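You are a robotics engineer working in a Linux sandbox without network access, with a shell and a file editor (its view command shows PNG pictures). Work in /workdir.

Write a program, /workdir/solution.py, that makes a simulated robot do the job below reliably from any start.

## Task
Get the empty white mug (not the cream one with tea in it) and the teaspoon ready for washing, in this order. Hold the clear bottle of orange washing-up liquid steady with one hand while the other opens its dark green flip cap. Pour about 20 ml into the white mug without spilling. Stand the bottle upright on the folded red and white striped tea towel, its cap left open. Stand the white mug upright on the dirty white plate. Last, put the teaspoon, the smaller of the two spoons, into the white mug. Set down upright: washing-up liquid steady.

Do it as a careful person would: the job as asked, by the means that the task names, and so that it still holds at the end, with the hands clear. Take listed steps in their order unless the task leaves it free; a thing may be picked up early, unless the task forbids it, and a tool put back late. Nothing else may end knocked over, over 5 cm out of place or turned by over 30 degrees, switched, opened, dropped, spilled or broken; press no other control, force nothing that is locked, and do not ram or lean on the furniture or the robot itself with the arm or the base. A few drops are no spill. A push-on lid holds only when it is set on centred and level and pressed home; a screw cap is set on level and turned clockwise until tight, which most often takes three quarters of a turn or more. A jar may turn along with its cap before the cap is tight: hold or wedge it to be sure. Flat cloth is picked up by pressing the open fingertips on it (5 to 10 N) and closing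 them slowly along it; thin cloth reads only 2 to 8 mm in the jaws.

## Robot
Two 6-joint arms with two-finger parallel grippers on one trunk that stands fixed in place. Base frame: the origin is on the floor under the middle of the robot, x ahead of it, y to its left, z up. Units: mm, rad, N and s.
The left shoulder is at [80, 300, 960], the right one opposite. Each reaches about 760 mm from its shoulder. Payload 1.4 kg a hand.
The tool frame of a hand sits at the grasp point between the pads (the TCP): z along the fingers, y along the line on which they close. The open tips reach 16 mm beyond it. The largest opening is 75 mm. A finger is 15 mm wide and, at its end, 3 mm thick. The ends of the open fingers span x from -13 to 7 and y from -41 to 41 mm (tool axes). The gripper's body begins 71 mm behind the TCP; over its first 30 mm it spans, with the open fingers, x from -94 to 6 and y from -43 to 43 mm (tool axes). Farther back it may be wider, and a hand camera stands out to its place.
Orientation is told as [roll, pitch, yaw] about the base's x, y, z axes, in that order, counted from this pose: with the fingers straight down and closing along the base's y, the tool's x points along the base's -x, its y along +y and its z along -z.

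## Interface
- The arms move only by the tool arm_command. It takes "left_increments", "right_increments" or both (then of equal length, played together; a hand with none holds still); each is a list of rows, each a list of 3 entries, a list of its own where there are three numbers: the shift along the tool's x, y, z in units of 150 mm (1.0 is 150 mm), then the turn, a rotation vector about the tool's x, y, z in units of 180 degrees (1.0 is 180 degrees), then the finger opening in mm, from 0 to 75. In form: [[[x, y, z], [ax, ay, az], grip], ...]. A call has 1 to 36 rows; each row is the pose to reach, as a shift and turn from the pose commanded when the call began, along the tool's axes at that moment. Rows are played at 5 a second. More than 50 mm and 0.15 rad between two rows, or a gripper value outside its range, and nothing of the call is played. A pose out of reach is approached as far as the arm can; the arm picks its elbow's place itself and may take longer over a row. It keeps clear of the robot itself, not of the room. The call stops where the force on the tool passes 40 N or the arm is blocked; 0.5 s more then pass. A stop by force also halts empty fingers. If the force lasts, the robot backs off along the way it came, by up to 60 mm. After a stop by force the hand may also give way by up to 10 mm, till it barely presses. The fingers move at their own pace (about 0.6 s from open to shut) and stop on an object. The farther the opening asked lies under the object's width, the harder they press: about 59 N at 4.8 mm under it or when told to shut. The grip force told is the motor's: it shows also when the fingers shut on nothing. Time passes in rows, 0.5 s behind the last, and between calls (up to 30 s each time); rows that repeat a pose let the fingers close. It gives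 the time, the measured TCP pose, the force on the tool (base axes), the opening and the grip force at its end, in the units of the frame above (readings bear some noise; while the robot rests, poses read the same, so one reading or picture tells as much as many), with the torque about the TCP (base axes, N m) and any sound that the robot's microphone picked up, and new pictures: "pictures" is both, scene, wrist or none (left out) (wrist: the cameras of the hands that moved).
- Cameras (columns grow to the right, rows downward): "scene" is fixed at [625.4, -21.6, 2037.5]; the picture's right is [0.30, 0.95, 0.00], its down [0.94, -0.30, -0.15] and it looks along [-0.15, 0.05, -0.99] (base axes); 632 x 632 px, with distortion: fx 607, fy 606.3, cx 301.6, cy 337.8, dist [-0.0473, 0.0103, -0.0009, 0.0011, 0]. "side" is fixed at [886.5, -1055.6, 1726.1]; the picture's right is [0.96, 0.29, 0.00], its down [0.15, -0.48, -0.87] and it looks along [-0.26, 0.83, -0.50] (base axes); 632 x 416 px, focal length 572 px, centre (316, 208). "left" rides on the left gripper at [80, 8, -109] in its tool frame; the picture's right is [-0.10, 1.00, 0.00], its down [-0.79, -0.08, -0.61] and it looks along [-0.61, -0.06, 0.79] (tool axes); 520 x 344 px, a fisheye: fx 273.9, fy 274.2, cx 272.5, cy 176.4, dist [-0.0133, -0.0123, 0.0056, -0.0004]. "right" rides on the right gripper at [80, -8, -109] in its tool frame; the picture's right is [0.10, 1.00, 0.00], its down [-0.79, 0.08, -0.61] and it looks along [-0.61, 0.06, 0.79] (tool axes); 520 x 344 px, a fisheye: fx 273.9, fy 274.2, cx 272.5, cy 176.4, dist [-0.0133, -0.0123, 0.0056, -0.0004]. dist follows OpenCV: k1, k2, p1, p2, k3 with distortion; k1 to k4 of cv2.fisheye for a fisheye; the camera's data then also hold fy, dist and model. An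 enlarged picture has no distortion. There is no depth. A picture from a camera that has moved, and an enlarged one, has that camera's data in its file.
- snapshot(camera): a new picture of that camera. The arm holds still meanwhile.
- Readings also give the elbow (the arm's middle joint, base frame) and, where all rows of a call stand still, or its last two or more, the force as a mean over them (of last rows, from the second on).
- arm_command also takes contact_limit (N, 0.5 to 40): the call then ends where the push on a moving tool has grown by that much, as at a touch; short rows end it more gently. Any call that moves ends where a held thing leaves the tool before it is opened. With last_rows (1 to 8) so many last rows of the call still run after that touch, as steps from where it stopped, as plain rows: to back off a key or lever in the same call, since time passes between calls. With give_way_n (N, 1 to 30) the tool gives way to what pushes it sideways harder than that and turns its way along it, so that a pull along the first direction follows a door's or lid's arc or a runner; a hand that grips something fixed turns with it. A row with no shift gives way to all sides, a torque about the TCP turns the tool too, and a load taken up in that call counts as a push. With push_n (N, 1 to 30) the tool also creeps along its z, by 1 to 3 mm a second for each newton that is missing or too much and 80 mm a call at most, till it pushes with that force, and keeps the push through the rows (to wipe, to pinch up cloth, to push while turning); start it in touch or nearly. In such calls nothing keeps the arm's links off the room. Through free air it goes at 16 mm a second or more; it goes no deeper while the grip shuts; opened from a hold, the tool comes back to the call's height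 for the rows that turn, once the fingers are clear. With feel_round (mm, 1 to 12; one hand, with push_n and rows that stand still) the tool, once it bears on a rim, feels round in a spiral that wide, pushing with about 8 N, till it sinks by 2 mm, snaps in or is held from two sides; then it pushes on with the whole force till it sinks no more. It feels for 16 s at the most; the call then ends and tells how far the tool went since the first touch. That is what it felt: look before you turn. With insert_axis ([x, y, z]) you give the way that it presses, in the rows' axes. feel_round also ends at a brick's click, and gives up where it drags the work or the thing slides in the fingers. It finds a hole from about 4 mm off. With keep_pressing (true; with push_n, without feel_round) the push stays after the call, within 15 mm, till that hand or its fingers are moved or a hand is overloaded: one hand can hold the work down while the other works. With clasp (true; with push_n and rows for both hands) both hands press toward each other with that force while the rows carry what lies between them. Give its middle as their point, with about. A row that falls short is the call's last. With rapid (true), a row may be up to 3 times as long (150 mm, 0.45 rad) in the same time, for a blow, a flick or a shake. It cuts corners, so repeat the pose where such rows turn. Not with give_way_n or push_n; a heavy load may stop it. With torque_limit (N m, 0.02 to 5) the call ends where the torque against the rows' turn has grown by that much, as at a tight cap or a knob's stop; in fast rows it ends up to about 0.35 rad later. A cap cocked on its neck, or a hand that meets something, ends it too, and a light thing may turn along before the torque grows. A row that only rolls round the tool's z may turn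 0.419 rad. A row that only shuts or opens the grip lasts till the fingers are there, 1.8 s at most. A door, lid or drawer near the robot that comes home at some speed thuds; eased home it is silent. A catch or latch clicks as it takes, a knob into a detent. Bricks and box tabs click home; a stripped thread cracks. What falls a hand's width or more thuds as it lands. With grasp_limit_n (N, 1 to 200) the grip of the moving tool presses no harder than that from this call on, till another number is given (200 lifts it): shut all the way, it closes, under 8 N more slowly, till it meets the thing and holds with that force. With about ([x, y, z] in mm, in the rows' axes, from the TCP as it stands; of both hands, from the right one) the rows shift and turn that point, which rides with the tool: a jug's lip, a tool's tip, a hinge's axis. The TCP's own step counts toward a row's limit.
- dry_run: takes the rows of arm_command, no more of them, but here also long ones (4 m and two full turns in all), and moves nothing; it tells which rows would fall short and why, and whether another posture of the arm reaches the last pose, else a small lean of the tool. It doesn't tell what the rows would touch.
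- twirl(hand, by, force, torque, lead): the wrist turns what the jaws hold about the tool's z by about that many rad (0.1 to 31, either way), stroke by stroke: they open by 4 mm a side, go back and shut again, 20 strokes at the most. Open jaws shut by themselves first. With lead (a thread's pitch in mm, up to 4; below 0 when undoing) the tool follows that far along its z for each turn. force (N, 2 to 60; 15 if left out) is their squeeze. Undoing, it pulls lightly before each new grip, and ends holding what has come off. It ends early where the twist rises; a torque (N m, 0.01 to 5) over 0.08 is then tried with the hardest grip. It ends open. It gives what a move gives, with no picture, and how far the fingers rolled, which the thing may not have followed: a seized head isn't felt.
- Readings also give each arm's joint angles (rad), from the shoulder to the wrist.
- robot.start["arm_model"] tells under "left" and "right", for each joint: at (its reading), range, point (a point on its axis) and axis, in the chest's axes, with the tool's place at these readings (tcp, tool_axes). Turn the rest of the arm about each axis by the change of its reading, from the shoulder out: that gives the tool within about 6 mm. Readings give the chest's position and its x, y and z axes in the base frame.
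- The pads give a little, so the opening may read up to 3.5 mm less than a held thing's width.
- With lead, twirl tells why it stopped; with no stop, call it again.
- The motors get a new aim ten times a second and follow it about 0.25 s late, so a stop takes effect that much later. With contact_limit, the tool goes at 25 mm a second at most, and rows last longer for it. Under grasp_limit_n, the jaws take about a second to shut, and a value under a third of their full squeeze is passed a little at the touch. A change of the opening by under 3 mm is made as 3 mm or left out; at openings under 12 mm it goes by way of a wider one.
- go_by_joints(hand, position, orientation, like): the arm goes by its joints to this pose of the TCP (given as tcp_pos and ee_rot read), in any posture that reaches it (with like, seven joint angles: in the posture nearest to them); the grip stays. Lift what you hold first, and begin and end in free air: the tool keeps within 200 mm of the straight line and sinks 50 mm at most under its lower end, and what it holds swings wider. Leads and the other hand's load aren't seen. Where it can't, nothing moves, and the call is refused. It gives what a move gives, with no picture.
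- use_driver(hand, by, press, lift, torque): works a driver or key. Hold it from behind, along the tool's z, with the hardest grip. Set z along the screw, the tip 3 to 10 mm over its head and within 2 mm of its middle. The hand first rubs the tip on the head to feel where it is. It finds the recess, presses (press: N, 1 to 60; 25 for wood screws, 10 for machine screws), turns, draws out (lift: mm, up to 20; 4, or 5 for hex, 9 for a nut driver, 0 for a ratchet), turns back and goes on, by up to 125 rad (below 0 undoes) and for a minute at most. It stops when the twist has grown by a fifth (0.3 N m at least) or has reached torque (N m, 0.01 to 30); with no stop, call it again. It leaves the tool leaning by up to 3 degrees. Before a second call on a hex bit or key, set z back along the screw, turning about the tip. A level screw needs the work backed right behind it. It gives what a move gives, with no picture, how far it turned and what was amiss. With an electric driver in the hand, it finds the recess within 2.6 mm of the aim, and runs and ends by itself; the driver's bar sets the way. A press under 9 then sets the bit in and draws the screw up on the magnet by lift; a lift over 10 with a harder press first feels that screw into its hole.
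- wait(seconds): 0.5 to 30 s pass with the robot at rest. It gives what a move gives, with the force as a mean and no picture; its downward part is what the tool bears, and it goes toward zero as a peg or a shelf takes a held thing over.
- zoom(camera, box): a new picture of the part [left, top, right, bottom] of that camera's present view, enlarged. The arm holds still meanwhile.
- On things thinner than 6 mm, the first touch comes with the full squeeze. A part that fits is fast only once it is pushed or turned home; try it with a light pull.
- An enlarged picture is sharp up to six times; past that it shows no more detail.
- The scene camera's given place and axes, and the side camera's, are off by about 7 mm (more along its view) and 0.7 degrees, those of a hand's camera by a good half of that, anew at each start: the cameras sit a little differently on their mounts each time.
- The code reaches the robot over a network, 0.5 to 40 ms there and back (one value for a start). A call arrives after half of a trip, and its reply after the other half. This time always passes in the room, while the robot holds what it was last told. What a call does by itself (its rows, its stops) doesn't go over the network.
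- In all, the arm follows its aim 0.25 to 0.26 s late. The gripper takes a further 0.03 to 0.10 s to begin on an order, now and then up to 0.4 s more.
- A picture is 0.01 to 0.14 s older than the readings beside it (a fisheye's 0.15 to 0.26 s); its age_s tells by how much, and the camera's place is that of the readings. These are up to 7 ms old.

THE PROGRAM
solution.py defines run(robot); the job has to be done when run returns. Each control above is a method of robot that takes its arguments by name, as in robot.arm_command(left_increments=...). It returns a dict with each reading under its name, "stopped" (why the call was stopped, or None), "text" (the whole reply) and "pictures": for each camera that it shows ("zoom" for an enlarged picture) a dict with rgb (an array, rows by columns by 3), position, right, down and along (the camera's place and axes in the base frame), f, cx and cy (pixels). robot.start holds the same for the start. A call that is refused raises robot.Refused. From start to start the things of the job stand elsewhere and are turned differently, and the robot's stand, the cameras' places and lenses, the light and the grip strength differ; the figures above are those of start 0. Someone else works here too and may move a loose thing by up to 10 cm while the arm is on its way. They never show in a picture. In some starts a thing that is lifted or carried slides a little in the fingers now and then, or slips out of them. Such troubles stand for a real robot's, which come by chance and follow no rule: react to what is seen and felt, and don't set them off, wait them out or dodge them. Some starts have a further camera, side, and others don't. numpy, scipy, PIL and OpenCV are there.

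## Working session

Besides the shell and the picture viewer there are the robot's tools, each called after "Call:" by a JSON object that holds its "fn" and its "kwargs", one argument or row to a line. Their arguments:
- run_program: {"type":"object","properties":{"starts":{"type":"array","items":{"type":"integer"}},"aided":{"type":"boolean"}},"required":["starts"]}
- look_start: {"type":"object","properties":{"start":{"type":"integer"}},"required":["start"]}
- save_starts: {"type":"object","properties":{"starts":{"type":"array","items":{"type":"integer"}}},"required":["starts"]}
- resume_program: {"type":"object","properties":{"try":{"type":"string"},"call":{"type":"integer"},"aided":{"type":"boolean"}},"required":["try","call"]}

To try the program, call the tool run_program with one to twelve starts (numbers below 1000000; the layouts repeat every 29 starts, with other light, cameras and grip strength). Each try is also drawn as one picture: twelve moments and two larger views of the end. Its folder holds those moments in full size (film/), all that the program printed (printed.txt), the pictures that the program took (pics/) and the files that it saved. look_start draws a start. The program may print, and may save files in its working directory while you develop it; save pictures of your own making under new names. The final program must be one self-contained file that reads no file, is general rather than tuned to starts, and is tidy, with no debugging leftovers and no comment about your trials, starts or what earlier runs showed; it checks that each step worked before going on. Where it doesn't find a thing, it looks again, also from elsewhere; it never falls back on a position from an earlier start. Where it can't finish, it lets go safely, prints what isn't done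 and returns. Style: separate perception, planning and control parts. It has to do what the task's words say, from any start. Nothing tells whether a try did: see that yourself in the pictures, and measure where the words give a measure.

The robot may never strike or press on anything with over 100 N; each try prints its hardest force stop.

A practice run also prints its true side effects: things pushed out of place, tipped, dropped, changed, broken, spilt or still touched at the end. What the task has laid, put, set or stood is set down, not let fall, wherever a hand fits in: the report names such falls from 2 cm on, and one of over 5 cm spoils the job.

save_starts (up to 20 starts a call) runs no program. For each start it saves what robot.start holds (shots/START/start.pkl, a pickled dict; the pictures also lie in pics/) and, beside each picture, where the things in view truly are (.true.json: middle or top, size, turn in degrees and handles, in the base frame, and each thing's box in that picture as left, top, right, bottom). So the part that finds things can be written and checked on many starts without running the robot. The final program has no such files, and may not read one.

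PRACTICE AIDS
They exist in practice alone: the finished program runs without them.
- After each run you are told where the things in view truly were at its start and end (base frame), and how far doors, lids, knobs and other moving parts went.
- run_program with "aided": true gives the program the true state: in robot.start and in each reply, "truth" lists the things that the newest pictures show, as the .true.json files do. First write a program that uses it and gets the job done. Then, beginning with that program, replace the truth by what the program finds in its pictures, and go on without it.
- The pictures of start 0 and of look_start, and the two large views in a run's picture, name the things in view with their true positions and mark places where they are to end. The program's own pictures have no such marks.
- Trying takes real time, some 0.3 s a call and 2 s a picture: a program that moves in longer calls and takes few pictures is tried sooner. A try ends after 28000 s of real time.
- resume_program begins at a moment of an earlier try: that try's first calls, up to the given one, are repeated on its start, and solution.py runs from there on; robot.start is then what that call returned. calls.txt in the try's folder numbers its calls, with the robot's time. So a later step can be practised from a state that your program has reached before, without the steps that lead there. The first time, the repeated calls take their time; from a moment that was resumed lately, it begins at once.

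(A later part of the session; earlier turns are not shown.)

```bash
cd /workdir; cat src/10_head.py; sed -n 1,420p src/20_perception.py
```

```text
"""Get the white mug and the teaspoon ready for washing.

The file has five parts: geometry, perception, planning, control and the job itself.
Lengths are in mm, angles in rad and forces in N. A pose is a 4x4 matrix in the base frame as the
scene camera measures it; each arm's model is shifted into that frame by what its hand camera sees.
"""
from contextlib import suppress
from dataclasses import dataclass, field, replace
from functools import cached_property
from itertools import product

import cv2
import numpy as np
from scipy import ndimage
from scipy.sparse.csgraph import dijkstra
from scipy.spatial.transform import Rotation

# ======================================================================================
# Geometry: the things, poses and the arms' kinematics
# ======================================================================================

rad = np.radians
UP = np.array([0.0, 0.0, 1.0])
WORKTOP = 900.0

# A thing's frame has its origin where it stands. Its x runs along the bottle's wide side (the
# cap's tab is toward -y, the hinge toward +y), toward the mug's handle or toward the spoon's bowl.
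BOTTLE_SECTIONS = ((41.4, 22.4, 4.0), (41.4, 22.4, 162.5), (37.0, 20.3, 178.0))
BOTTLE_THICKNESS = 44.6
FLANGE_RADIUS, COLLAR_RADIUS, COLLAR_FOOT, COLLAR_TOP = 18.2, 15.3, 194.5, 213.5
LID_RADIUS, LID_TOP, HINGE_OFFSET, SPOUT_RADIUS = 12.5, 222.2, 14.0, 3.7
TAB_REACH, TAB_HALF_WIDTH = 15.8, 6.3
MUG_RADIUS, MUG_BORE, MUG_HEIGHT, MUG_FLOOR = 39.4, 36.1, 95.0, 6.0
PLATE_RADIUS, PLATE_RIM, PLATE_WELL = 100.0, 19.0, 6.0
TOWEL_SIDE, TOWEL_HEIGHT = 160.0, 16.0
SPOON_LENGTH, LARGER_SPOON_LENGTH = 140.0, 189.0
SUPPORT_HEIGHT = {"towel": TOWEL_HEIGHT, "plate": PLATE_WELL}
PARKED = np.array([0.0, -0.7, 1.9, 0.75, np.pi / 2, 0.0])


class Trouble(Exception):
    """A step did not go as planned."""


def shift(x=0.0, y=0.0, z=0.0):
    """Translations; the arguments broadcast."""
    x, y, z = np.broadcast_arrays(x, y, z)
    pose = np.zeros(x.shape + (4, 4)) + np.eye(4)
    pose[..., 0, 3], pose[..., 1, 3], pose[..., 2, 3] = x, y, z
    return pose


def turn(axis, angle):
    """Rotations about the axis "x", "y" or "z"."""
    i, j = {"x": (1, 2), "y": (2, 0), "z": (0, 1)}[axis]
    pose = np.zeros(np.shape(angle) + (4, 4)) + np.eye(4)
    pose[..., i, i] = pose[..., j, j] = np.cos(angle)
    pose[..., j, i], pose[..., i, j] = np.sin(angle), -np.sin(angle)
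    return pose


def standing(x, y, yaw=0.0, z=WORKTOP):
    return shift(x, y, z) @ turn("z", yaw)


def pointing(yaw, pitch):
    """Orientation of a hand whose fingers point toward yaw and downward by pitch."""
    return turn("z", yaw) @ turn("y", np.pi / 2 + np.asarray(pitch))


def inverse(pose):
    return np.linalg.inv(pose)


def place_of(pose):
    return pose[..., :3, 3]


def yaw_of(pose):
    return np.arctan2(pose[..., 1, 0], pose[..., 0, 0])


def transform(pose, points):
    """Points of a pose's frame in the outer frame."""
    points = np.asarray(points, float)
    if points.ndim == 1:
        return pose[..., :3, :3] @ points + pose[..., :3, 3]
    return points @ np.swapaxes(pose[..., :3, :3], -1, -2) + pose[..., None, :3, 3]


def wrap(angle):
    return (angle + np.pi) % (2 * np.pi) - np.pi


def length(vectors):
    return np.linalg.norm(vectors, axis=-1)


def rotation_vector(pose):
    return Rotation.from_matrix(pose[..., :3, :3]).as_rotvec()


def nudged(pose, centre, twists):
    """A pose after a shift and a turn about a centre, both in the outer frame's axes: [..., 6]."""
    moves = shift(*np.moveaxis(centre + twists[..., :3], -1, 0))
    moves[..., :3, :3] = Rotation.from_rotvec(twists[..., 3:]).as_matrix()
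    return moves @ shift(*-centre) @ pose


def straight(start, end):
    """Closely spaced poses on the straight way from one pose to another."""
    spin = rotation_vector(inverse(start) @ end)
    step = place_of(end) - place_of(start)
    share = np.linspace(0, 1, 2 + int(max(length(step) / 8, length(spin) / 0.05)))[:, None]
    poses = shift(*(place_of(start) + share * step).T)
    poses[:, :3, :3] = start[:3, :3] @ Rotation.from_rotvec(share * spin).as_matrix()
    return poses


def through(*poses):
    return np.concatenate([straight(a, b) for a, b in zip(poses, poses[1:])])


class Kinematics:
    """One arm: a swivel, three parallel bends, a sideways tilt of the wrist and a roll."""

    LIMITS = np.array([[-2.583, -1.536, 0.035, -1.536, 0.035, -2.059],
                       [3.019, 2.059, 3.054, 1.536, 3.107, 2.059]])
    SHOULDER, UPPER_ARM, FOREARM, FOREARM_KINK, WRIST = 20.0, 264.0, 252.24, 0.2402, 73.9
    TOOL = shift(43.8, 0.0, 166.4)
    LEAST_ELBOW_BEND, MOST_WRIST_TILT = 0.22, rad(76)

    def __init__(self, side, chest):
        self.side = side
        self.sign = -1 if side == "left" else 1
        self.mount = np.asarray(chest, float) + [60.0, -300.0 * self.sign, 0.0]
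        self.offset, self.zero = np.zeros(3), np.zeros(6)

    @property
    def origin(self):
        return self.mount + self.offset

    def frames(self, joints):
        """The frame behind each joint, and last the tool's."""
        swivel, shoulder, elbow, bend, tilt, roll = np.moveaxis(joints + self.zero, -1, 0)
        links = [turn("z", self.sign * swivel),
                 shift(self.SHOULDER) @ turn("y", shoulder),
                 shift(z=self.UPPER_ARM) @ turn("y", elbow - self.FOREARM_KINK),
                 shift(z=self.FOREARM) @ turn("y", bend + self.FOREARM_KINK),
                 shift(z=self.WRIST) @ turn("x", self.sign * (tilt - np.pi / 2)),
                 turn("z", self.sign * roll),
                 self.TOOL]
        frames = [shift(*self.origin)]
        for link in links:
            frames.append(frames[-1] @ link)
        return frames[1:]

    def pose(self, joints):
        return self.frames(joints)[-1]

    def solve(self, pose):
        """Joint angles for tool poses, and their slack to the nearest limit (below 0: out of reach)."""
        wrist = place_of(pose @ inverse(self.TOOL)) - self.origin
        swivel = np.arctan2(wrist[..., 1], wrist[..., 0])
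        local = turn("z", -swivel) @ pose
        tilt = -np.arcsin(np.clip(local[..., 1, 2], -1, 1))
        roll = np.arctan2(local[..., 1, 0], local[..., 1, 1])
        slope = np.arctan2(local[..., 0, 2], local[..., 2, 2]) % (2 * np.pi)
        out = length(wrist[..., :2]) - self.SHOULDER - self.WRIST * np.sin(slope)
        rise = wrist[..., 2] - self.WRIST * np.cos(slope)
        upper, fore = self.UPPER_ARM, self.FOREARM
        elbow = np.arccos(np.clip((out ** 2 + rise ** 2 - upper ** 2 - fore ** 2) / (2 * upper * fore), -1, 1))
        shoulder = np.arctan2(out, rise) - np.arctan2(fore * np.sin(elbow), upper + fore * np.cos(elbow))
        joints = np.stack([self.sign * swivel, shoulder, elbow + self.FOREARM_KINK,
                           slope - shoulder - elbow - self.FOREARM_KINK,
                           np.pi / 2 + self.sign * tilt, self.sign * roll], -1) - self.zero
        slack = np.minimum(joints - self.LIMITS[0], self.LIMITS[1] - joints).min(-1)
        return joints, np.minimum.reduce([slack, elbow - self.LEAST_ELBOW_BEND, self.MOST_WRIST_TILT - abs(tilt)])

    def jacobian(self, joints, point):
        """How a point that rides with the tool moves and turns with each joint: [..., joint, 6]."""
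        frames = self.frames(joints)
        point = transform(frames[-1], point)
        signs = [self.sign, 1, 1, 1, self.sign, self.sign]
        axes = [sign * frame[..., :3, column] for frame, column, sign in zip(frames, (2, 1, 1, 1, 0, 2), signs)]
        return np.stack([np.concatenate([np.cross(axis, point - place_of(frame)), axis], -1)
                         for frame, axis in zip(frames, axes)], -2)


# ======================================================================================
# Perception: finding the things in pictures
# ======================================================================================

CELL, OUTLINE_ERROR = 2.0, 0.35
GRID = np.stack(np.meshgrid(np.arange(-200, 1000, CELL), np.arange(-950, 950, CELL), indexing="ij"), -1)


def camera_pose(picture):
    pose = shift(*picture["position"])
    pose[:3, :3] = np.transpose([picture["right"], picture["down"], picture["along"]])
    return pose


def look_up(image, pixels, border=cv2.BORDER_REPLICATE):
    """Interpolated values of an image at pixels [..., (column, row)]."""
    count = pixels.size // 2
    maps = np.zeros((count // 1024 + 1, 1024, 2), np.float32)
    maps.reshape(-1, 2)[:count] = pixels.reshape(-1, 2)
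    values = cv2.remap(image, maps, None, cv2.INTER_LINEAR, borderMode=border)
    return values.reshape(-1, *image.shape[2:])[:count].reshape(pixels.shape[:-1] + image.shape[2:])


def blur(image, sigma):
    return cv2.GaussianBlur(np.asarray(image, np.float32), (0, 0), sigma)


def gradients(image):
    return [cv2.Sobel(image, cv2.CV_32F, *order) / 8 for order in ((1, 0), (0, 1))]


def disc(radius):
    return cv2.getStructuringElement(cv2.MORPH_ELLIPSE, (2 * int(radius / CELL) + 1,) * 2)


def brightness(colour):
    return colour.mean(-1)


def tealness(colour):
    return colour[..., 1] - colour[..., 0] - abs(colour[..., 1] - colour[..., 2])


def redness(colour):
    return colour[..., 0] - colour[..., 1:].max(-1)


def warmth(colour):
    return colour[..., 0] - colour[..., 2]


def middle_of(outline, pose):
    return transform(pose, outline.mean((0, 1)))


def spread(sideways, upward=0.0, yaw=0.0, tilt=0.0):
    """The covariance of a twist."""
    return np.diag(np.maximum([sideways, sideways, upward, tilt, tilt, yaw], 1e-6) ** 2)


@dataclass
class Sighting:
    """A thing's pose as fitted, and the twist about centre that led there from the pose expected."""
    pose: np.ndarray
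    score: float
    centre: np.ndarray = None
    twist: np.ndarray = None
    information: np.ndarray = None
    lid: float = None


class View:
    """A picture, in logarithmic colours, with the camera that took it."""

    def __init__(self, picture, camera=None):
        self.picture = picture
        self.camera = camera_pose(picture) if camera is None else camera
        self.colour = np.log(picture["rgb"].astype(np.float32) + 12)
        self.size = np.array(self.colour.shape[1::-1])
        self.softened = {}

    def project(self, points):
        x, y, z = np.moveaxis((points - place_of(self.camera)) @ self.camera[:3, :3], -1, 0)
        model, k = self.picture.get("model"), self.picture.get("dist")
        if model == "fisheye":
            off_axis = np.hypot(x, y) + 1e-9
            angle = np.arctan2(off_axis, z)
            gain = angle * np.polyval([*k[::-1], 1], angle ** 2) / off_axis
            x, y = x * gain, y * gain
        else:
            x, y = x / np.maximum(z, 1), y / np.maximum(z, 1)
            if k is not None:
                square = np.minimum(x * x + y * y, 2)
                gain = 1 + k[0] * square + k[1] * square ** 2 + 2 * k[2] * y + 2 * k[3] * x
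                x, y = x * gain + k[3] * square, y * gain + k[2] * square
        return np.stack([self.picture["cx"] + self.picture["f"] * x,
                         self.picture["cy"] + self.picture.get("fy", self.picture["f"]) * y], -1)

    def scale(self, point):
        """Pixels per mm at a point."""
        return self.picture["f"] / length(point - place_of(self.camera))

    def shows(self, points):
        pixels = self.project(points)
        return ((pixels > 1) & (pixels < self.size - 2)).all(-1)

    def colours(self, points):
        return look_up(self.colour, self.project(points))

    def box(self, point, radius):
        """The part of the picture to enlarge for a look at a point's surroundings."""
        half = np.clip(radius * self.scale(point), self.size[0] / 12, self.size[1] / 2 - 1)
        centre = np.clip(self.project(point), half, self.size - half)
        return [int(value) for value in (*(centre - half), *(centre + half))]

    @cached_property
    def edges(self):
        """Each pixel's edge direction as a doubled angle, of length up to one."""
        across, down = gradients(blur(self.colour, 1.0))
        field = np.dstack([(down ** 2 - across ** 2).sum(-1), -2 * (across * down).sum(-1)])
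        return field / ((across ** 2 + down ** 2).sum(-1, keepdims=True) + 0.035 ** 2)

    def only(self, pixels):
        """This view with the edges of these pixels alone."""
        view = View(self.picture, self.camera)
        view.edges = self.edges * pixels[..., None]
        return view

    def agreement(self, outline, poses, tolerance=1.0):
        """How well an outline [n, 2, 3] lies on the picture's edges (up to one) at each of the poses."""
        if tolerance not in self.softened:
            self.softened[tolerance] = blur(self.edges, tolerance)
        start, end = (self.project(transform(poses, outline[:, i])) for i in (0, 1))
        edges = look_up(self.softened[tolerance], (start + end) / 2, cv2.BORDER_CONSTANT)
        dx, dy = np.moveaxis(end - start, -1, 0)
        alike = (edges[..., 0] * (dx * dx - dy * dy) + edges[..., 1] * 2 * dx * dy) / (dx * dx + dy * dy + 1e-6)
        return alike.mean(-1)

    def fit(self, outline, pose, covariance):
        """Shift and turn a thing, whose twist has this covariance, till its outline lies on the edges."""
        random, draws, reach = np.random.default_rng(0), np.zeros((1, 6)), 1.4
        root, centre = np.linalg.cholesky(covariance).T, middle_of(outline, pose)
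        tolerance = self.scale(centre) * np.sqrt(covariance.diagonal().max()) / 4
        for count, shrink in [(4000, 0.4)] + [(500, 0.66)] * 10:
            draws = np.vstack([draws, random.choice(draws, count) + random.normal(0, reach, (count, 6))])
            merits = self.agreement(outline, nudged(pose, centre, draws @ root), max(tolerance, 1.0))
            draws = draws[np.argsort(0.003 * (draws ** 2).sum(-1) - merits)[:25]]
            reach, tolerance = reach * shrink, tolerance * 0.7
        found = nudged(pose, centre, draws[0] @ root)
        return Sighting(found, float(self.agreement(outline, found)), centre, draws[0] @ root,
                        self.information(outline, found))

    def information(self, outline, pose):
        """The inverse covariance of a twist that was fitted with this outline."""
        ends = self.project(transform(pose, outline.reshape(-1, 3))).reshape(-1, 2, 2)
        normals = (ends[:, 1] - ends[:, 0])[:, ::-1] * [1, -1]
        middles, centre, steps = outline.mean(1), middle_of(outline, pose), np.array([1, 1, 1, 0.01, 0.01, 0.01])
        moves = self.project(transform(nudged(pose, centre, np.diag(steps)), middles)) - ends.mean(1)
        rates = (moves * normals).sum(-1) / (length(normals) + 1e-9)
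        rates /= steps[:, None] * self.scale(centre) * OUTLINE_ERROR
        return rates @ rates.T / len(outline)


# --- Outlines: short strokes along the edges that a thing shows, in its own frame


def ring(radius, height, count=48):
    angles = np.linspace(0, 2 * np.pi, count, endpoint=False)
    return np.stack([radius * np.cos(angles), radius * np.sin(angles), np.full(count, float(height))], -1)


def bottle_body():
    oval = np.sign(ring(1, 1)) * abs(ring(1, 1)) ** 0.8
    return np.vstack([oval * section for section in BOTTLE_SECTIONS])


def strokes(corners, count, closed=True, drawn=np.asarray):
    """A chain of corners cut into strokes that are equally long as drawn."""
    corners = np.array([*corners, corners[0]] if closed else corners, float)
    along = np.concatenate([[0], np.cumsum(length(np.diff(drawn(corners), axis=0)))])
    points = np.stack([np.interp(np.linspace(0, along[-1], count + 1), along, axis) for axis in corners.T], -1)
    return np.stack([points[:-1], points[1:]], 1)


def silhouette(view, pose, points, count):
    """The outline of a convex body."""
    def drawn(corners):
        return view.project(transform(pose, corners)).astype(np.float32)
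    return strokes(points[cv2.convexHull(drawn(points), returnPoints=False).ravel()], count, drawn=drawn)


def hinged(angle):
    """The lid's motion in the bottle's frame."""
    return shift(0, HINGE_OFFSET, COLLAR_TOP) @ turn("x", -angle) @ shift(0, -HINGE_OFFSET, -COLLAR_TOP)


def lid_outline(view, bottle, angle):
    lid = np.vstack([ring(LID_RADIUS, COLLAR_TOP), ring(LID_RADIUS, LID_TOP - 1.2)])
    return silhouette(view, bottle, transform(hinged(angle), lid), 24)


def cap_outline(view, bottle):
    """The collar as seen from above."""
    collar = np.vstack([ring(FLANGE_RADIUS, COLLAR_FOOT), ring(COLLAR_RADIUS, COLLAR_TOP)])
    return np.vstack([silhouette(view, bottle, collar, 24), strokes(ring(COLLAR_RADIUS, COLLAR_TOP), 24)])


def bottle_outline(view, bottle, lid_angle):
    tab = [(x * TAB_HALF_WIDTH, y, LID_TOP) for x, y in ((-1, -9), (-1, -TAB_REACH), (1, -TAB_REACH), (1, -9))]
    parts = [silhouette(view, bottle, bottle_body(), 40), cap_outline(view, bottle),
             lid_outline(view, bottle, lid_angle), strokes(transform(hinged(lid_angle), tab), 32)]
    return np.vstack(parts + [strokes(ring(SPOUT_RADIUS, COLLAR_TOP), 16)] * int(lid_angle > rad(90)))


def near_side(view, bottle, radius, height):
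    """The half of a ring round the bottle's axis that faces the camera."""
    eye = transform(inverse(bottle), place_of(view.camera))
    return transform(turn("z", np.arctan2(eye[1], eye[0]) - rad(82.5)), ring(radius, height)[:23])


def collar_side_outline(view, bottle):
    foot, top = near_side(view, bottle, COLLAR_RADIUS, 197.8), near_side(view, bottle, 14.5, 213.9)
    return np.vstack([strokes(np.vstack([foot, top[::-1]]), 72), strokes(ring(15.7, 192.7), 30)])


def cap_side_outline(view, bottle, lid_angle):
    top = near_side(view, bottle, 11.9, 221.6)
    shut_lid = strokes([top[0] - 4 * UP, *top, top[-1] - 4 * UP], 36, closed=False)
    return np.vstack([collar_side_outline(view, bottle)] + [shut_lid] * int(lid_angle < rad(20)))


def flank_outline(view, bottle):
    """The two edges of the bottle's body as seen from the side."""
    eye, section = transform(inverse(bottle), place_of(view.camera)), bottle_body()[:48]
    bearings = wrap(np.arctan2(*(section - eye).T[1::-1]) - np.arctan2(-eye[1], -eye[0]))
    return np.vstack([strokes([section[edge] + 6 * UP, section[edge] + 156 * UP], 60, closed=False)
                      for edge in (bearings.argmin(), bearings.argmax())])


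def finger_outline(opening):
    corners = np.array([(7.8, 23.3, -53), (7, 7.3, -12.5), (6.5, 3.1, 14.6), (6.5, 0, 14.6), (-3.6, 0, 14.6),
                        (-16.5, 0, 0), (-36.4, 0, -33)])
    edge = strokes(corners + [0, opening / 2, 0], 60, closed=False)
    return np.vstack([edge, edge * [1, -1, 1]])


def plate_outline():
    return strokes(ring(PLATE_RADIUS - 0.5, PLATE_RIM - 1), 96)


def rim_outline():
    return np.vstack([strokes(ring(radius, MUG_HEIGHT - 1.5), 48) for radius in (MUG_RADIUS, MUG_BORE)])


def towel_corners():
    return transform(turn("z", np.pi / 4), ring(TOWEL_SIDE / np.sqrt(2), TOWEL_HEIGHT - 4, 4))


def spoon_corners():
    side = np.array([(-70, 1.5, 2), (-67, 4.4, 2), (-45, 4.4, 4), (-20, 3.6, 8), (8, 2.2, 12), (18, 2.3, 12),
                     (23, 3.6, 11), (28, 9.6, 10), (36, 13.5, 10), (45, 14.5, 10), (55, 12.8, 10), (64, 8.5, 10),
                     (70, 2.5, 10)])
    return np.vstack([side, side[::-1] * [1, -1, 1]])


# --- The search of the whole worktop


def cells(points):
    """Where points lie in the grid, as (column, row)."""
    return ((points[..., :2] - GRID[0, 0]) / CELL)[..., ::-1]


def grid_points(height):
    return np.dstack([GRID, np.full(GRID.shape[:2], WORKTOP + height)])


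def stencil(corners, yaw=0.0):
    """A shape drawn to the grid's scale, weighted by its perimeter."""
    pixels = transform(turn("z", yaw), corners)[:, 1::-1] / CELL
    half = int(length(pixels).max()) + 2
    fine = cv2.fillPoly(np.zeros((8 * half + 4,) * 2, np.float32), [np.int32((pixels + half + 0.5) * 4)], 1.0)
    shape = cv2.resize(fine, (2 * half + 1,) * 2, interpolation=cv2.INTER_AREA)
    return shape / cv2.arcLength(np.float32(pixels), True)


def match_map(feature, stencils, counted=True):
    """For each cell, the share of the best stencil's border along which the feature falls outward."""
    across, down = gradients(blur(feature, 0.7))
    size = np.hypot(across, down) + 0.05
    outflow = -gradients(across / size * counted)[0] - gradients(down / size * counted)[1]
    scores = np.array([cv2.filter2D(outflow, -1, shape) for shape in stencils])
    return scores.max(0), scores.argmax(0)


def peaks(scores, count):
    """The best cells within the arms' range, at least 30 mm apart."""
    in_range = np.hypot(GRID[..., 0] - 60, abs(GRID[..., 1]) - 300) < 900
    rows, columns = np.nonzero((scores == cv2.dilate(scores, disc(30))) & in_range)
    best = np.argsort(-scores[rows, columns])[:count]
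    return list(zip(rows[best], columns[best]))


def find_plate(view):
    scores, _ = match_map(brightness(view.colours(grid_points(PLATE_RIM))), [stencil(ring(PLATE_RADIUS, 0))])
    cell = peaks(scores, 1)[0]
    return Sighting(view.fit(plate_outline(), standing(*GRID[cell]), spread(3)).pose, scores[cell])


def find_towel(view):
    red = np.uint8(redness(view.colours(grid_points(TOWEL_HEIGHT - 3))) > 0.45)
    cloth = cv2.morphologyEx(red, cv2.MORPH_CLOSE, disc(14)).astype(np.float32)
    yaws = np.arange(0, np.pi / 2, rad(5))
    stencils = [stencil(towel_corners(), yaw) for yaw in yaws]
    scores, best = match_map(cloth, stencils)
    cover = np.max([cv2.filter2D(cloth, -1, shape / shape.sum()) for shape in stencils], 0)
    cell = peaks(scores / 4 + cover, 1)[0]
    return Sighting(standing(*GRID[cell], yaws[best[cell]]), cover[cell])


def spot_bottle(view, _):
    """Where the dark green cap is."""
    teal = tealness(view.colours(grid_points(COLLAR_TOP)))
    scores = cv2.filter2D(teal.clip(0, 0.3), -1, disc(14) / disc(14).sum())
    return [standing(*GRID[cell]) for cell in peaks(scores, 1)]


def spot_mug(view, poses):
    """The rim of a mug's size that is most nearly as white as the plate's and has no dark tea inside."""
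    plate_rim = transform(poses["plate"], ring(PLATE_RADIUS - 9, PLATE_RIM - 3))
    if not view.shows(plate_rim).all():
        return []
    white = np.median(view.colours(plate_rim), 0)
    band = np.vstack([ring(MUG_RADIUS + 1, 0)[[*range(48), 0]], ring(MUG_BORE - 2, 0)[[0, *range(47, -1, -1)]]])
    scores, _ = match_map(brightness(view.colours(grid_points(MUG_HEIGHT))), [stencil(band)])
    ranked = []
    for cell in peaks(scores, 8):
        mug = view.fit(strokes(ring(MUG_RADIUS, MUG_HEIGHT), 48), standing(*GRID[cell]), spread(3))
        rim, inside = (np.median(view.colours(transform(mug.pose, ring(radius, MUG_HEIGHT))), 0) - white
                       for radius in (MUG_RADIUS - 2, 16))
        dullness = max(-0.1 - brightness(rim), 0) + max(-1.1 - brightness(inside), 0)
        ranked.append((mug.score - 3 * abs(warmth(rim)) - 2 * dullness, mug.pose))
    return [pose for merit, pose in sorted(ranked, key=lambda entry: -entry[0])[:1] if merit > 0.1]


def find_worktop(view):
    """Each cell's distance beyond the front edge: the line where the warm floor gives way to the cool stone."""
    seen = view.shows(grid_points(0))
    slope = np.stack(gradients(blur(warmth(view.colours(grid_points(0))), 2))[::-1], -1)[seen]
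    fall, places = -slope / (length(slope)[:, None] + 0.01), GRID[seen]
    strong = length(fall) > 0.3
    lines = []
    for normal in ring(1, 0, 720)[np.r_[-160:160], :2]:
        votes = np.bincount((places[strong] @ normal / 4).clip(0).astype(int), fall[strong] @ normal)[40:160]
        lines.append((votes.max(), *normal, 4 * (np.argmax(votes) + 40.5)))
    _, x, y, distance = max(lines)
    return GRID @ [x, y] - distance


def along_sight(view, points, height=WORKTOP):
    """Where the lines of sight to points cross a height."""
    eye = place_of(view.camera)
    return (eye + (points - eye) * (eye[2] - height) / np.maximum(eye[2] - points[:, 2:], 1))[:, :2]


def covered(view, points):
    """The cells that a convex body hides or covers in the picture."""
    corners = cv2.convexHull(np.int32(cells(along_sight(view, points))))
    return cv2.fillConvexPoly(np.zeros(GRID.shape[:2], np.uint8), corners, 1)


def beside(view, poses, margin=12):
    """The cells in view where none of these things is seen."""
    taken = np.max([covered(view, hull_of(name, pose)) for name, pose in poses.items()], 0)
    return view.shows(grid_points(0)) & (cv2.dilate(taken, disc(margin)) == 0)


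def find_clutter(view, searched):
    """The searched cells that other things take up. Marks too small to be things are left out."""
    across, down = gradients(blur(view.colours(grid_points(0)), 0.8))
    steepness = np.sqrt((across ** 2 + down ** 2).sum(-1))
    grain = cv2.medianBlur(np.uint8(steepness.clip(0, 0.04) * 5000), 45) / 5000
    edges = np.uint8((steepness > np.maximum(3.6 * grain, 0.06)) & searched)
    labels, _ = ndimage.label(cv2.morphologyEx(edges, cv2.MORPH_CLOSE, disc(4)))
    spans = [max(side.stop - side.start for side in box) * CELL for box in ndimage.find_objects(labels)]
    return ndimage.binary_fill_holes(np.array([0, *spans])[labels] > 72)


def spot_spoon(view, poses):
    """The likeliest places of the teaspoon. Longer cutlery runs on beyond the shape's ends."""
    others = {name: pose for name, pose in poses.items() if name != "spoon"}
    searched = beside(view, others, 4) & (find_worktop(view) > 4)
    away, nearest = ndimage.distance_transform_edt(~searched, return_indices=True)
    colour = view.colours(grid_points(8))[tuple(nearest)]
    contrast = colour - cv2.medianBlur(np.uint8(colour * 45), 35) / np.float32(45)
    feature = np.minimum(abs(brightness(contrast)) + 2 * abs(warmth(contrast)), 0.45)
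    yaws = np.arange(0, 2 * np.pi, rad(4))
    scores, best = match_map(feature, [stencil(spoon_corners(), yaw) for yaw in yaws], searched)
    beyond = np.array([(x, y, 0) for x in range(76, 100, 2) for y in range(-14, 15, 2)])
    ranked = []
    for cell in peaks(scores * (away * CELL < 14), 8):
        spoon = standing(*GRID[cell], yaws[best[cell]])
        ends = look_up(feature * searched, cells(transform(spoon @ turn("z", np.array([0, np.pi])), beyond)))
        profiles = ends.reshape(2, 12, 15).mean(1)
        running_on = (profiles[:, 3:-3].max(1) - profiles.min(1)).max()
        ranked.append((scores[cell] - running_on, spoon))
    return [pose for _, pose in sorted(ranked, key=lambda entry: -entry[0])[:4]]


# --- Close looks


def measure_bottle(view, guess, play=np.pi):
    """The bottle's pose, turned by play at most from the guess, and its lid's angle."""
    from_green = ndimage.distance_transform_edt(blur(tealness(view.colour), 2) < 0.08)
    by_green = view.only(from_green < 6 * view.scale(transform(guess, COLLAR_TOP * UP)))
    guess = by_green.fit(cap_outline(view, guess), guess, spread(16)).pose
    guess = view.fit(cap_outline(view, guess), guess, spread(1.5)).pose
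    turned, sightings = guess @ turn("z", np.arange(-play, play, rad(4))), []
    for lid in rad([0, 15, 30, 45, 60, 80, 100, 120, 132, 143]):
```

```bash
cd /workdir; sed -n 420,704p src/20_perception.py
```

```text
    for lid in rad([0, 15, 30, 45, 60, 80, 100, 120, 132, 143]):
        best = max(turned, key=lambda pose: view.agreement(bottle_outline(view, pose, lid), pose, 2.0))
        for pose in best @ turn("z", np.array([0, np.pi] if lid < rad(20) and play > 2 else [0])):
            sightings.append(replace(view.fit(bottle_outline(view, pose, lid), pose, spread(1, yaw=0.05)), lid=lid))
    return max(sightings, key=lambda sighting: sighting.score)


def measure_mug(view, guess):
    mug = view.fit(rim_outline(), guess, spread(5))
    turned = mug.pose @ turn("z", np.arange(0, 2 * np.pi, rad(3)))
    sides = np.vstack([strokes([(44, y, 82), (56, y, 84), (68, y, 78)], 8, closed=False) for y in (-6.5, 6.5)])
    top, left, right = (brightness(view.colours(transform(turned, sides[:8, 0] * [1, y, 1]))) for y in (0, -2, 2))
    standing_out = np.minimum(top - left, 0.4).mean(-1) + np.minimum(top - right, 0.4).mean(-1)
    return Sighting(turned[np.argmax(view.agreement(sides, turned, 2.0) + standing_out)], mug.score)


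def measure_spoon(view, guess):
    """The teaspoon's pose. Its outline also fits along other cutlery, but not with the bowl, or worse than a larger one."""
    outline = strokes(spoon_corners(), 130)
    spoon = view.fit(outline, guess, spread(5, yaw=0.06))
    bowl = view.agreement(outline[outline[:, 0, 0] > 23], spoon.pose)
    larger = max(view.fit(outline * LARGER_SPOON_LENGTH / SPOON_LENGTH, spoon.pose @ shift(x), spread(4, yaw=0.03)).score
                 for x in (-24, 24))
    return replace(spoon, score=min(spoon.score, 1.2 * bowl) * (spoon.score > larger))


def mouth_of(view, mug):
    """The brightness at points all over the mug's mouth."""
    points = np.vstack([ring(radius, MUG_HEIGHT, 3 * radius) for radius in range(2, 40, 2)])
    return look_up(blur(brightness(view.colour), 3), view.project(place_of(mug) + points))


def mug_floor(view, mug):
    """Points of the mug's floor that the camera sees through its mouth."""
    points = transform(mug, np.vstack([ring(radius, MUG_FLOOR + 4) for radius in (8, 16, 22, 28, 33)]))
    in_mouth = along_sight(view, points, place_of(mug)[2] + MUG_HEIGHT)
    return points[length(in_mouth - place_of(mug)[:2]) < MUG_BORE - 4]


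def outline_of(part, view, pose, lid_angle=0.0):
    """What a thing, or the bottle's cap, is known by where it is expected."""
    outline = {"bottle": lambda: np.vstack([flank_outline(view, pose), collar_side_outline(view, pose)[::2]]),
               "cap": lambda: cap_side_outline(view, pose, lid_angle),
               "towel": lambda: strokes(towel_corners(), 96), "spoon": lambda: strokes(spoon_corners(), 130),
               "mug": rim_outline, "plate": plate_outline}[part]()
    return outline[view.shows(transform(pose, outline[:, 0]))]


def shadow_of(view, balls):
    """The cells that these balls (x, y, z, radius) hide from the camera."""
    eye, shadow = place_of(view.camera), np.zeros(GRID.shape[:2], np.uint8)
    for ball, centre in zip(balls, cells(along_sight(view, balls[:, :3]))):
        gain = (eye[2] - WORKTOP) / (eye[2] - ball[2])
        cv2.circle(shadow, np.int32(centre), int((ball[3] + 20) * gain / CELL), 1, -1)
    return shadow


def unhidden(view, points, balls):
    return look_up(shadow_of(view, balls), cells(along_sight(view, points))) == 0


def hull_of(name, pose):
    """Points whose convex hull holds a thing."""
    points = {"bottle": np.vstack([bottle_body(), ring(32, LID_TOP)]),
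              "mug": np.vstack([ring(MUG_RADIUS, 0), ring(MUG_RADIUS, MUG_HEIGHT), [(80, 0, 20), (80, 0, 85)]]),
              "plate": ring(PLATE_RADIUS, PLATE_RIM), "towel": towel_corners() * 1.03, "spoon": spoon_corners()}[name]
    return transform(pose, points)


# --- What the robot knows of the room


@dataclass
class Scene:
    """The job's things, and for each cell its distance to other things and to the bare worktop's border."""
    poses: dict = field(default_factory=dict)
    lid_angle: float = 0.0
    liquid_in_mug: bool = False
    spoon_in_mug: bool = False
    clutter: np.ndarray = None
    bare: np.ndarray = None

    def distance(self, name, other):
        return length(place_of(self.poses[name] - self.poses[other])[:2])

    def supported(self, pose):
        """The pose, upright, at the height of what lies under it."""
        heights = [height for name, height in SUPPORT_HEIGHT.items()
                   if length(place_of(pose - self.poses[name])[:2]) < 75]
        return standing(*place_of(pose)[:2], yaw_of(pose), WORKTOP + max(heights, default=0))


class Calibration:
    """A Kalman filter for the scene camera's offset and for the zeros of both arms' joints."""

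    OFFSET, ZEROS = np.array([20.0, 20.0]), np.array([0.015, 0.02, 0.02, 0.045, 0.045, 0.045])
    THING = spread(3.0, 1.0, 0.03, 0.005)
    DRIFT, GATE = 0.2, 45.0

    def __init__(self, models):
        self.models = models
        self.covariance = np.diag(np.concatenate([self.OFFSET, self.ZEROS, self.ZEROS]) ** 2)
        for model in models:
            model.offset, model.zero = np.zeros(3), np.zeros(6)

    def slots(self, model):
        return 2 + 6 * self.models.index(model) + np.arange(6)

    def loosen(self, model, share=1.0):
        """The zeros change a little with the arm's posture."""
        self.covariance[self.slots(model), self.slots(model)] += (share * self.DRIFT * self.ZEROS) ** 2

    def effects(self, model, joints, point):
        """How each unknown shifts and turns a point that rides with the hand."""
        effects = np.eye(6, 14) * [[1], [1], [0], [0], [0], [0]]
        effects[:, self.slots(model)] = model.jacobian(joints, transform(inverse(model.pose(joints)), point)).T
        return effects

    def doubt(self, model, joints, point):
        """The covariance of the twist by which a thing at that point may seem to be off."""
        effects = self.effects(model, joints, point)
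        return effects @ self.covariance @ effects.T + self.THING

    def learn(self, model, joints, sighting, held=False):
        """Take in a sighting of a standing thing by the hand's camera, or of a held one by the scene camera.
        Gives the twist by which the thing itself is taken to be off, or None for a sighting that cannot be."""
        effects = self.effects(model, joints, sighting.centre) * (1 if held else -1)
        expected = effects @ self.covariance @ effects.T + self.THING
        weights = np.linalg.solve(np.eye(6) + sighting.information @ expected, sighting.information)
        if sighting.twist @ weights @ sighting.twist > self.GATE:
            return None
        gain = self.covariance @ effects.T @ weights
        change = gain @ sighting.twist
        self.covariance -= gain @ effects @ self.covariance
        for each in self.models:
            each.offset = each.offset + [*change[:2], 0]
            each.zero = each.zero + change[self.slots(each)]
        return self.THING @ weights @ sighting.twist


class Eyes:
    """Takes the pictures and keeps the scene and the calibration up to date."""

    LEAST_SCORE = {"plate": 0.4, "towel": 0.6, "bottle": 0.38, "mug": 0.55, "spoon": 0.42}
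    # How a thing is spotted in an overview and measured in an enlarged picture, and the height to centre that on.
    CLOSE_LOOKS = {"bottle": (spot_bottle, measure_bottle, 150), "mug": (spot_mug, measure_mug, 70),
                   "spoon": (spot_spoon, measure_spoon, 0)}

    def __init__(self, link, arms):
        self.link, self.arms = link, arms
        self.scene, self.scores, self.without_spoon = Scene(), {}, None
        self.overview = View(link.readings["pictures"]["scene"])
        self.calibration = Calibration([arm.model for arm in arms])
        self.lenses = {arm: link.readings["pictures"][arm.side] for arm in arms}
        self.mounts = {arm: self.find_mount(arm, self.lenses[arm]) for arm in arms}

    @staticmethod
    def find_mount(arm, picture):
        """The hand camera's true pose in the tool's frame, from where it sees the fingers."""
        told = inverse(arm.nominal.pose(arm.joints)) @ camera_pose(picture)
        fingers = View(picture, told).fit(finger_outline(arm.gap), np.eye(4), spread(4, 4, 0.007, 0.007))
        return inverse(fingers.pose) @ told if fingers.score > 0.4 else told

    def picture(self, camera):
        return self.link.call("snapshot", camera=camera)["pictures"][camera]

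    def close_up(self, point, radius=100):
        return View(self.link.call("zoom", camera="scene", box=self.overview.box(point, radius))["pictures"]["zoom"])

    def hand_view(self, arm, point=None, radius=42):
        """What a hand's camera sees once the arm is at rest; enlarged round a point if one is given."""
        self.link.call("wait", seconds=0.5)
        camera = arm.pose @ self.mounts[arm]
        if point is None:
            return View(self.picture(arm.side), camera)
        box = View(self.lenses[arm], camera).box(point, radius)
        return View(self.link.call("zoom", camera=arm.side, box=box)["pictures"]["zoom"], camera)

    def renew_overview(self):
        self.overview = View(self.picture("scene"))

    def forget_calibration(self):
        self.calibration = Calibration(self.calibration.models)

    def note(self, name, sighting):
        """Take a sighting into the scene if it is good enough, and tell whether it is."""
        if sighting.score < self.LEAST_SCORE[name]:
            return False
        self.scene.poses[name], self.scores[name] = sighting.pose, sighting.score
        if sighting.lid is not None:
            self.scene.lid_angle = sighting.lid
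        return True

    def measure(self, name, guess, arm=None):
        _, measure, height = self.CLOSE_LOOKS[name]
        point = transform(guess, height * UP)
        return measure(self.close_up(point) if arm is None else self.hand_view(arm, point, 100), guess)

    def find(self, name, arm=None):
        """Look for a thing where it was last and then all over, from above or with a hand's camera."""
        scene, view = self.scene, self.overview if arm is None else self.hand_view(arm)
        if name not in self.CLOSE_LOOKS:
            return self.note(name, {"plate": find_plate, "towel": find_towel}[name](view))
        sightings = [self.measure(name, scene.poses[name])] if name in scene.poses and arm is None else []
        if not sightings or sightings[0].score < 0.85 * self.scores[name]:
            spot = self.CLOSE_LOOKS[name][0]
            sightings += [self.measure(name, scene.supported(guess), arm) for guess in spot(view, scene.poses)]
        return bool(sightings) and self.note(name, max(sightings, key=lambda sighting: sighting.score))

    def map_worktop(self, robot_balls):
        """Note what else is on the worktop, and where it is bare."""
        view, worktop = self.overview, find_worktop(self.overview)
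        open_to_view = shadow_of(view, robot_balls) == 0
        clutter = find_clutter(view, (worktop > 10) & open_to_view & beside(view, self.scene.poses))
        bare = (worktop > 0) & open_to_view & view.shows(grid_points(0)) & ~clutter
        self.scene.clutter, self.scene.bare = (np.float32(ndimage.distance_transform_edt(region) * CELL)
                                               for region in (~clutter, bare))

    def look_at_lid(self):
        """Note how far the held bottle's lid is open."""
        bottle = self.scene.poses["bottle"]
        seen = measure_bottle(self.close_up(transform(bottle, 150 * UP)), bottle, rad(16))
        if seen.score < 0.3:
            raise Trouble("the lid is not to be seen")
        self.scene.poses["bottle"], self.scene.lid_angle = seen.pose, seen.lid

    def look_for_liquid(self, robot_balls):
        """Note whether there is liquid in the mug, if enough of its floor shows. Glare may whiten most of it."""
        mug = self.scene.poses["mug"]
        view = self.close_up(transform(mug, 70 * UP))
        floor, rim = mug_floor(view, mug), transform(mug, ring(MUG_RADIUS - 1.6, MUG_HEIGHT))
        floor, rim = (points[unhidden(view, points, robot_balls)] for points in (floor, rim))
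        if len(floor) > 10 and len(rim) > 10:
            floor, rim = (look_up(blur(warmth(view.colour), 2), view.project(points)) for points in (floor, rim))
            self.scene.liquid_in_mug = np.percentile(floor, 95) - np.median(rim) > 0.2

    def mug_mouth(self):
        mug = self.scene.poses["mug"]
        return mouth_of(self.close_up(transform(mug, 70 * UP)), mug)

    def remember_mug(self):
        self.without_spoon = place_of(self.scene.poses["mug"]), self.mug_mouth()

    def look_for_spoon_in_mug(self):
        """Note whether something has come into the mug's mouth since it was remembered."""
        if self.without_spoon and length(self.without_spoon[0] - place_of(self.scene.poses["mug"])) < 25:
            change = self.mug_mouth() - self.without_spoon[1]
            self.scene.spoon_in_mug = np.mean(abs(change - np.median(change)) > 0.25) > 0.025

    def confirm(self, name, robot_balls):
        """Make sure that what the robot does not hide of a thing is still where it was in the overview."""
        view, pose = View(self.picture("scene")), self.scene.poses[name]
        outline = outline_of(name, view, pose)
        outline = outline[unhidden(view, transform(pose, outline[:, 0]), robot_balls)]
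        if len(outline) > 15 and view.agreement(outline, pose, 1.5) < 0.5 * self.overview.agreement(outline, pose, 1.5):
            raise Trouble(f"the {name} has been moved")

    def watch_pouring(self, arm):
        """Look from above at the mug and at the tilted bottle's cap beside it."""
        bottle = arm.pose @ inverse(arm.grasp)
        view = self.close_up((transform(bottle, COLLAR_TOP * UP) + transform(self.scene.poses["mug"], MUG_HEIGHT * UP)) / 2)
        mug = view.fit(rim_outline(), self.scene.poses["mug"], spread(4))
        if mug.score < 0.25:
            raise Trouble("the mug is not where it was")
        self.scene.poses["mug"] = mug.pose
        cap = view.fit(np.vstack([cap_outline(view, bottle), lid_outline(view, bottle, self.scene.lid_angle)]), bottle,
                       spread(7, 5, 0.04, 0.04))
        if cap.score < 0.25:
            raise Trouble("the bottle's cap is not where it should be")
        arm.grasp = inverse(shift(*cap.twist[:2]) @ bottle) @ arm.pose

    def sight(self, arm, part):
        """Look at a standing thing with a hand's camera, and bring hand and thing into agreement."""
        name = "bottle" if part == "cap" else part
        pose = self.scene.poses[name]
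        view = self.hand_view(arm, transform(pose, 207 * UP) if part == "cap" else None)
        outline = outline_of(part, view, pose, self.scene.lid_angle)
        self.calibration.loosen(arm.model)
        seen = view.fit(outline, pose, self.calibration.doubt(arm.model, arm.joints, middle_of(outline, pose)))
        error = self.calibration.learn(arm.model, arm.joints, seen) if seen.score > 0.3 else None
        if error is None:
            raise Trouble(f"the {arm.side} hand does not see the {part} where it was")
        self.scene.poses[name] = nudged(pose, seen.centre, error * [1, 1, 1, 0, 0, 1])
```

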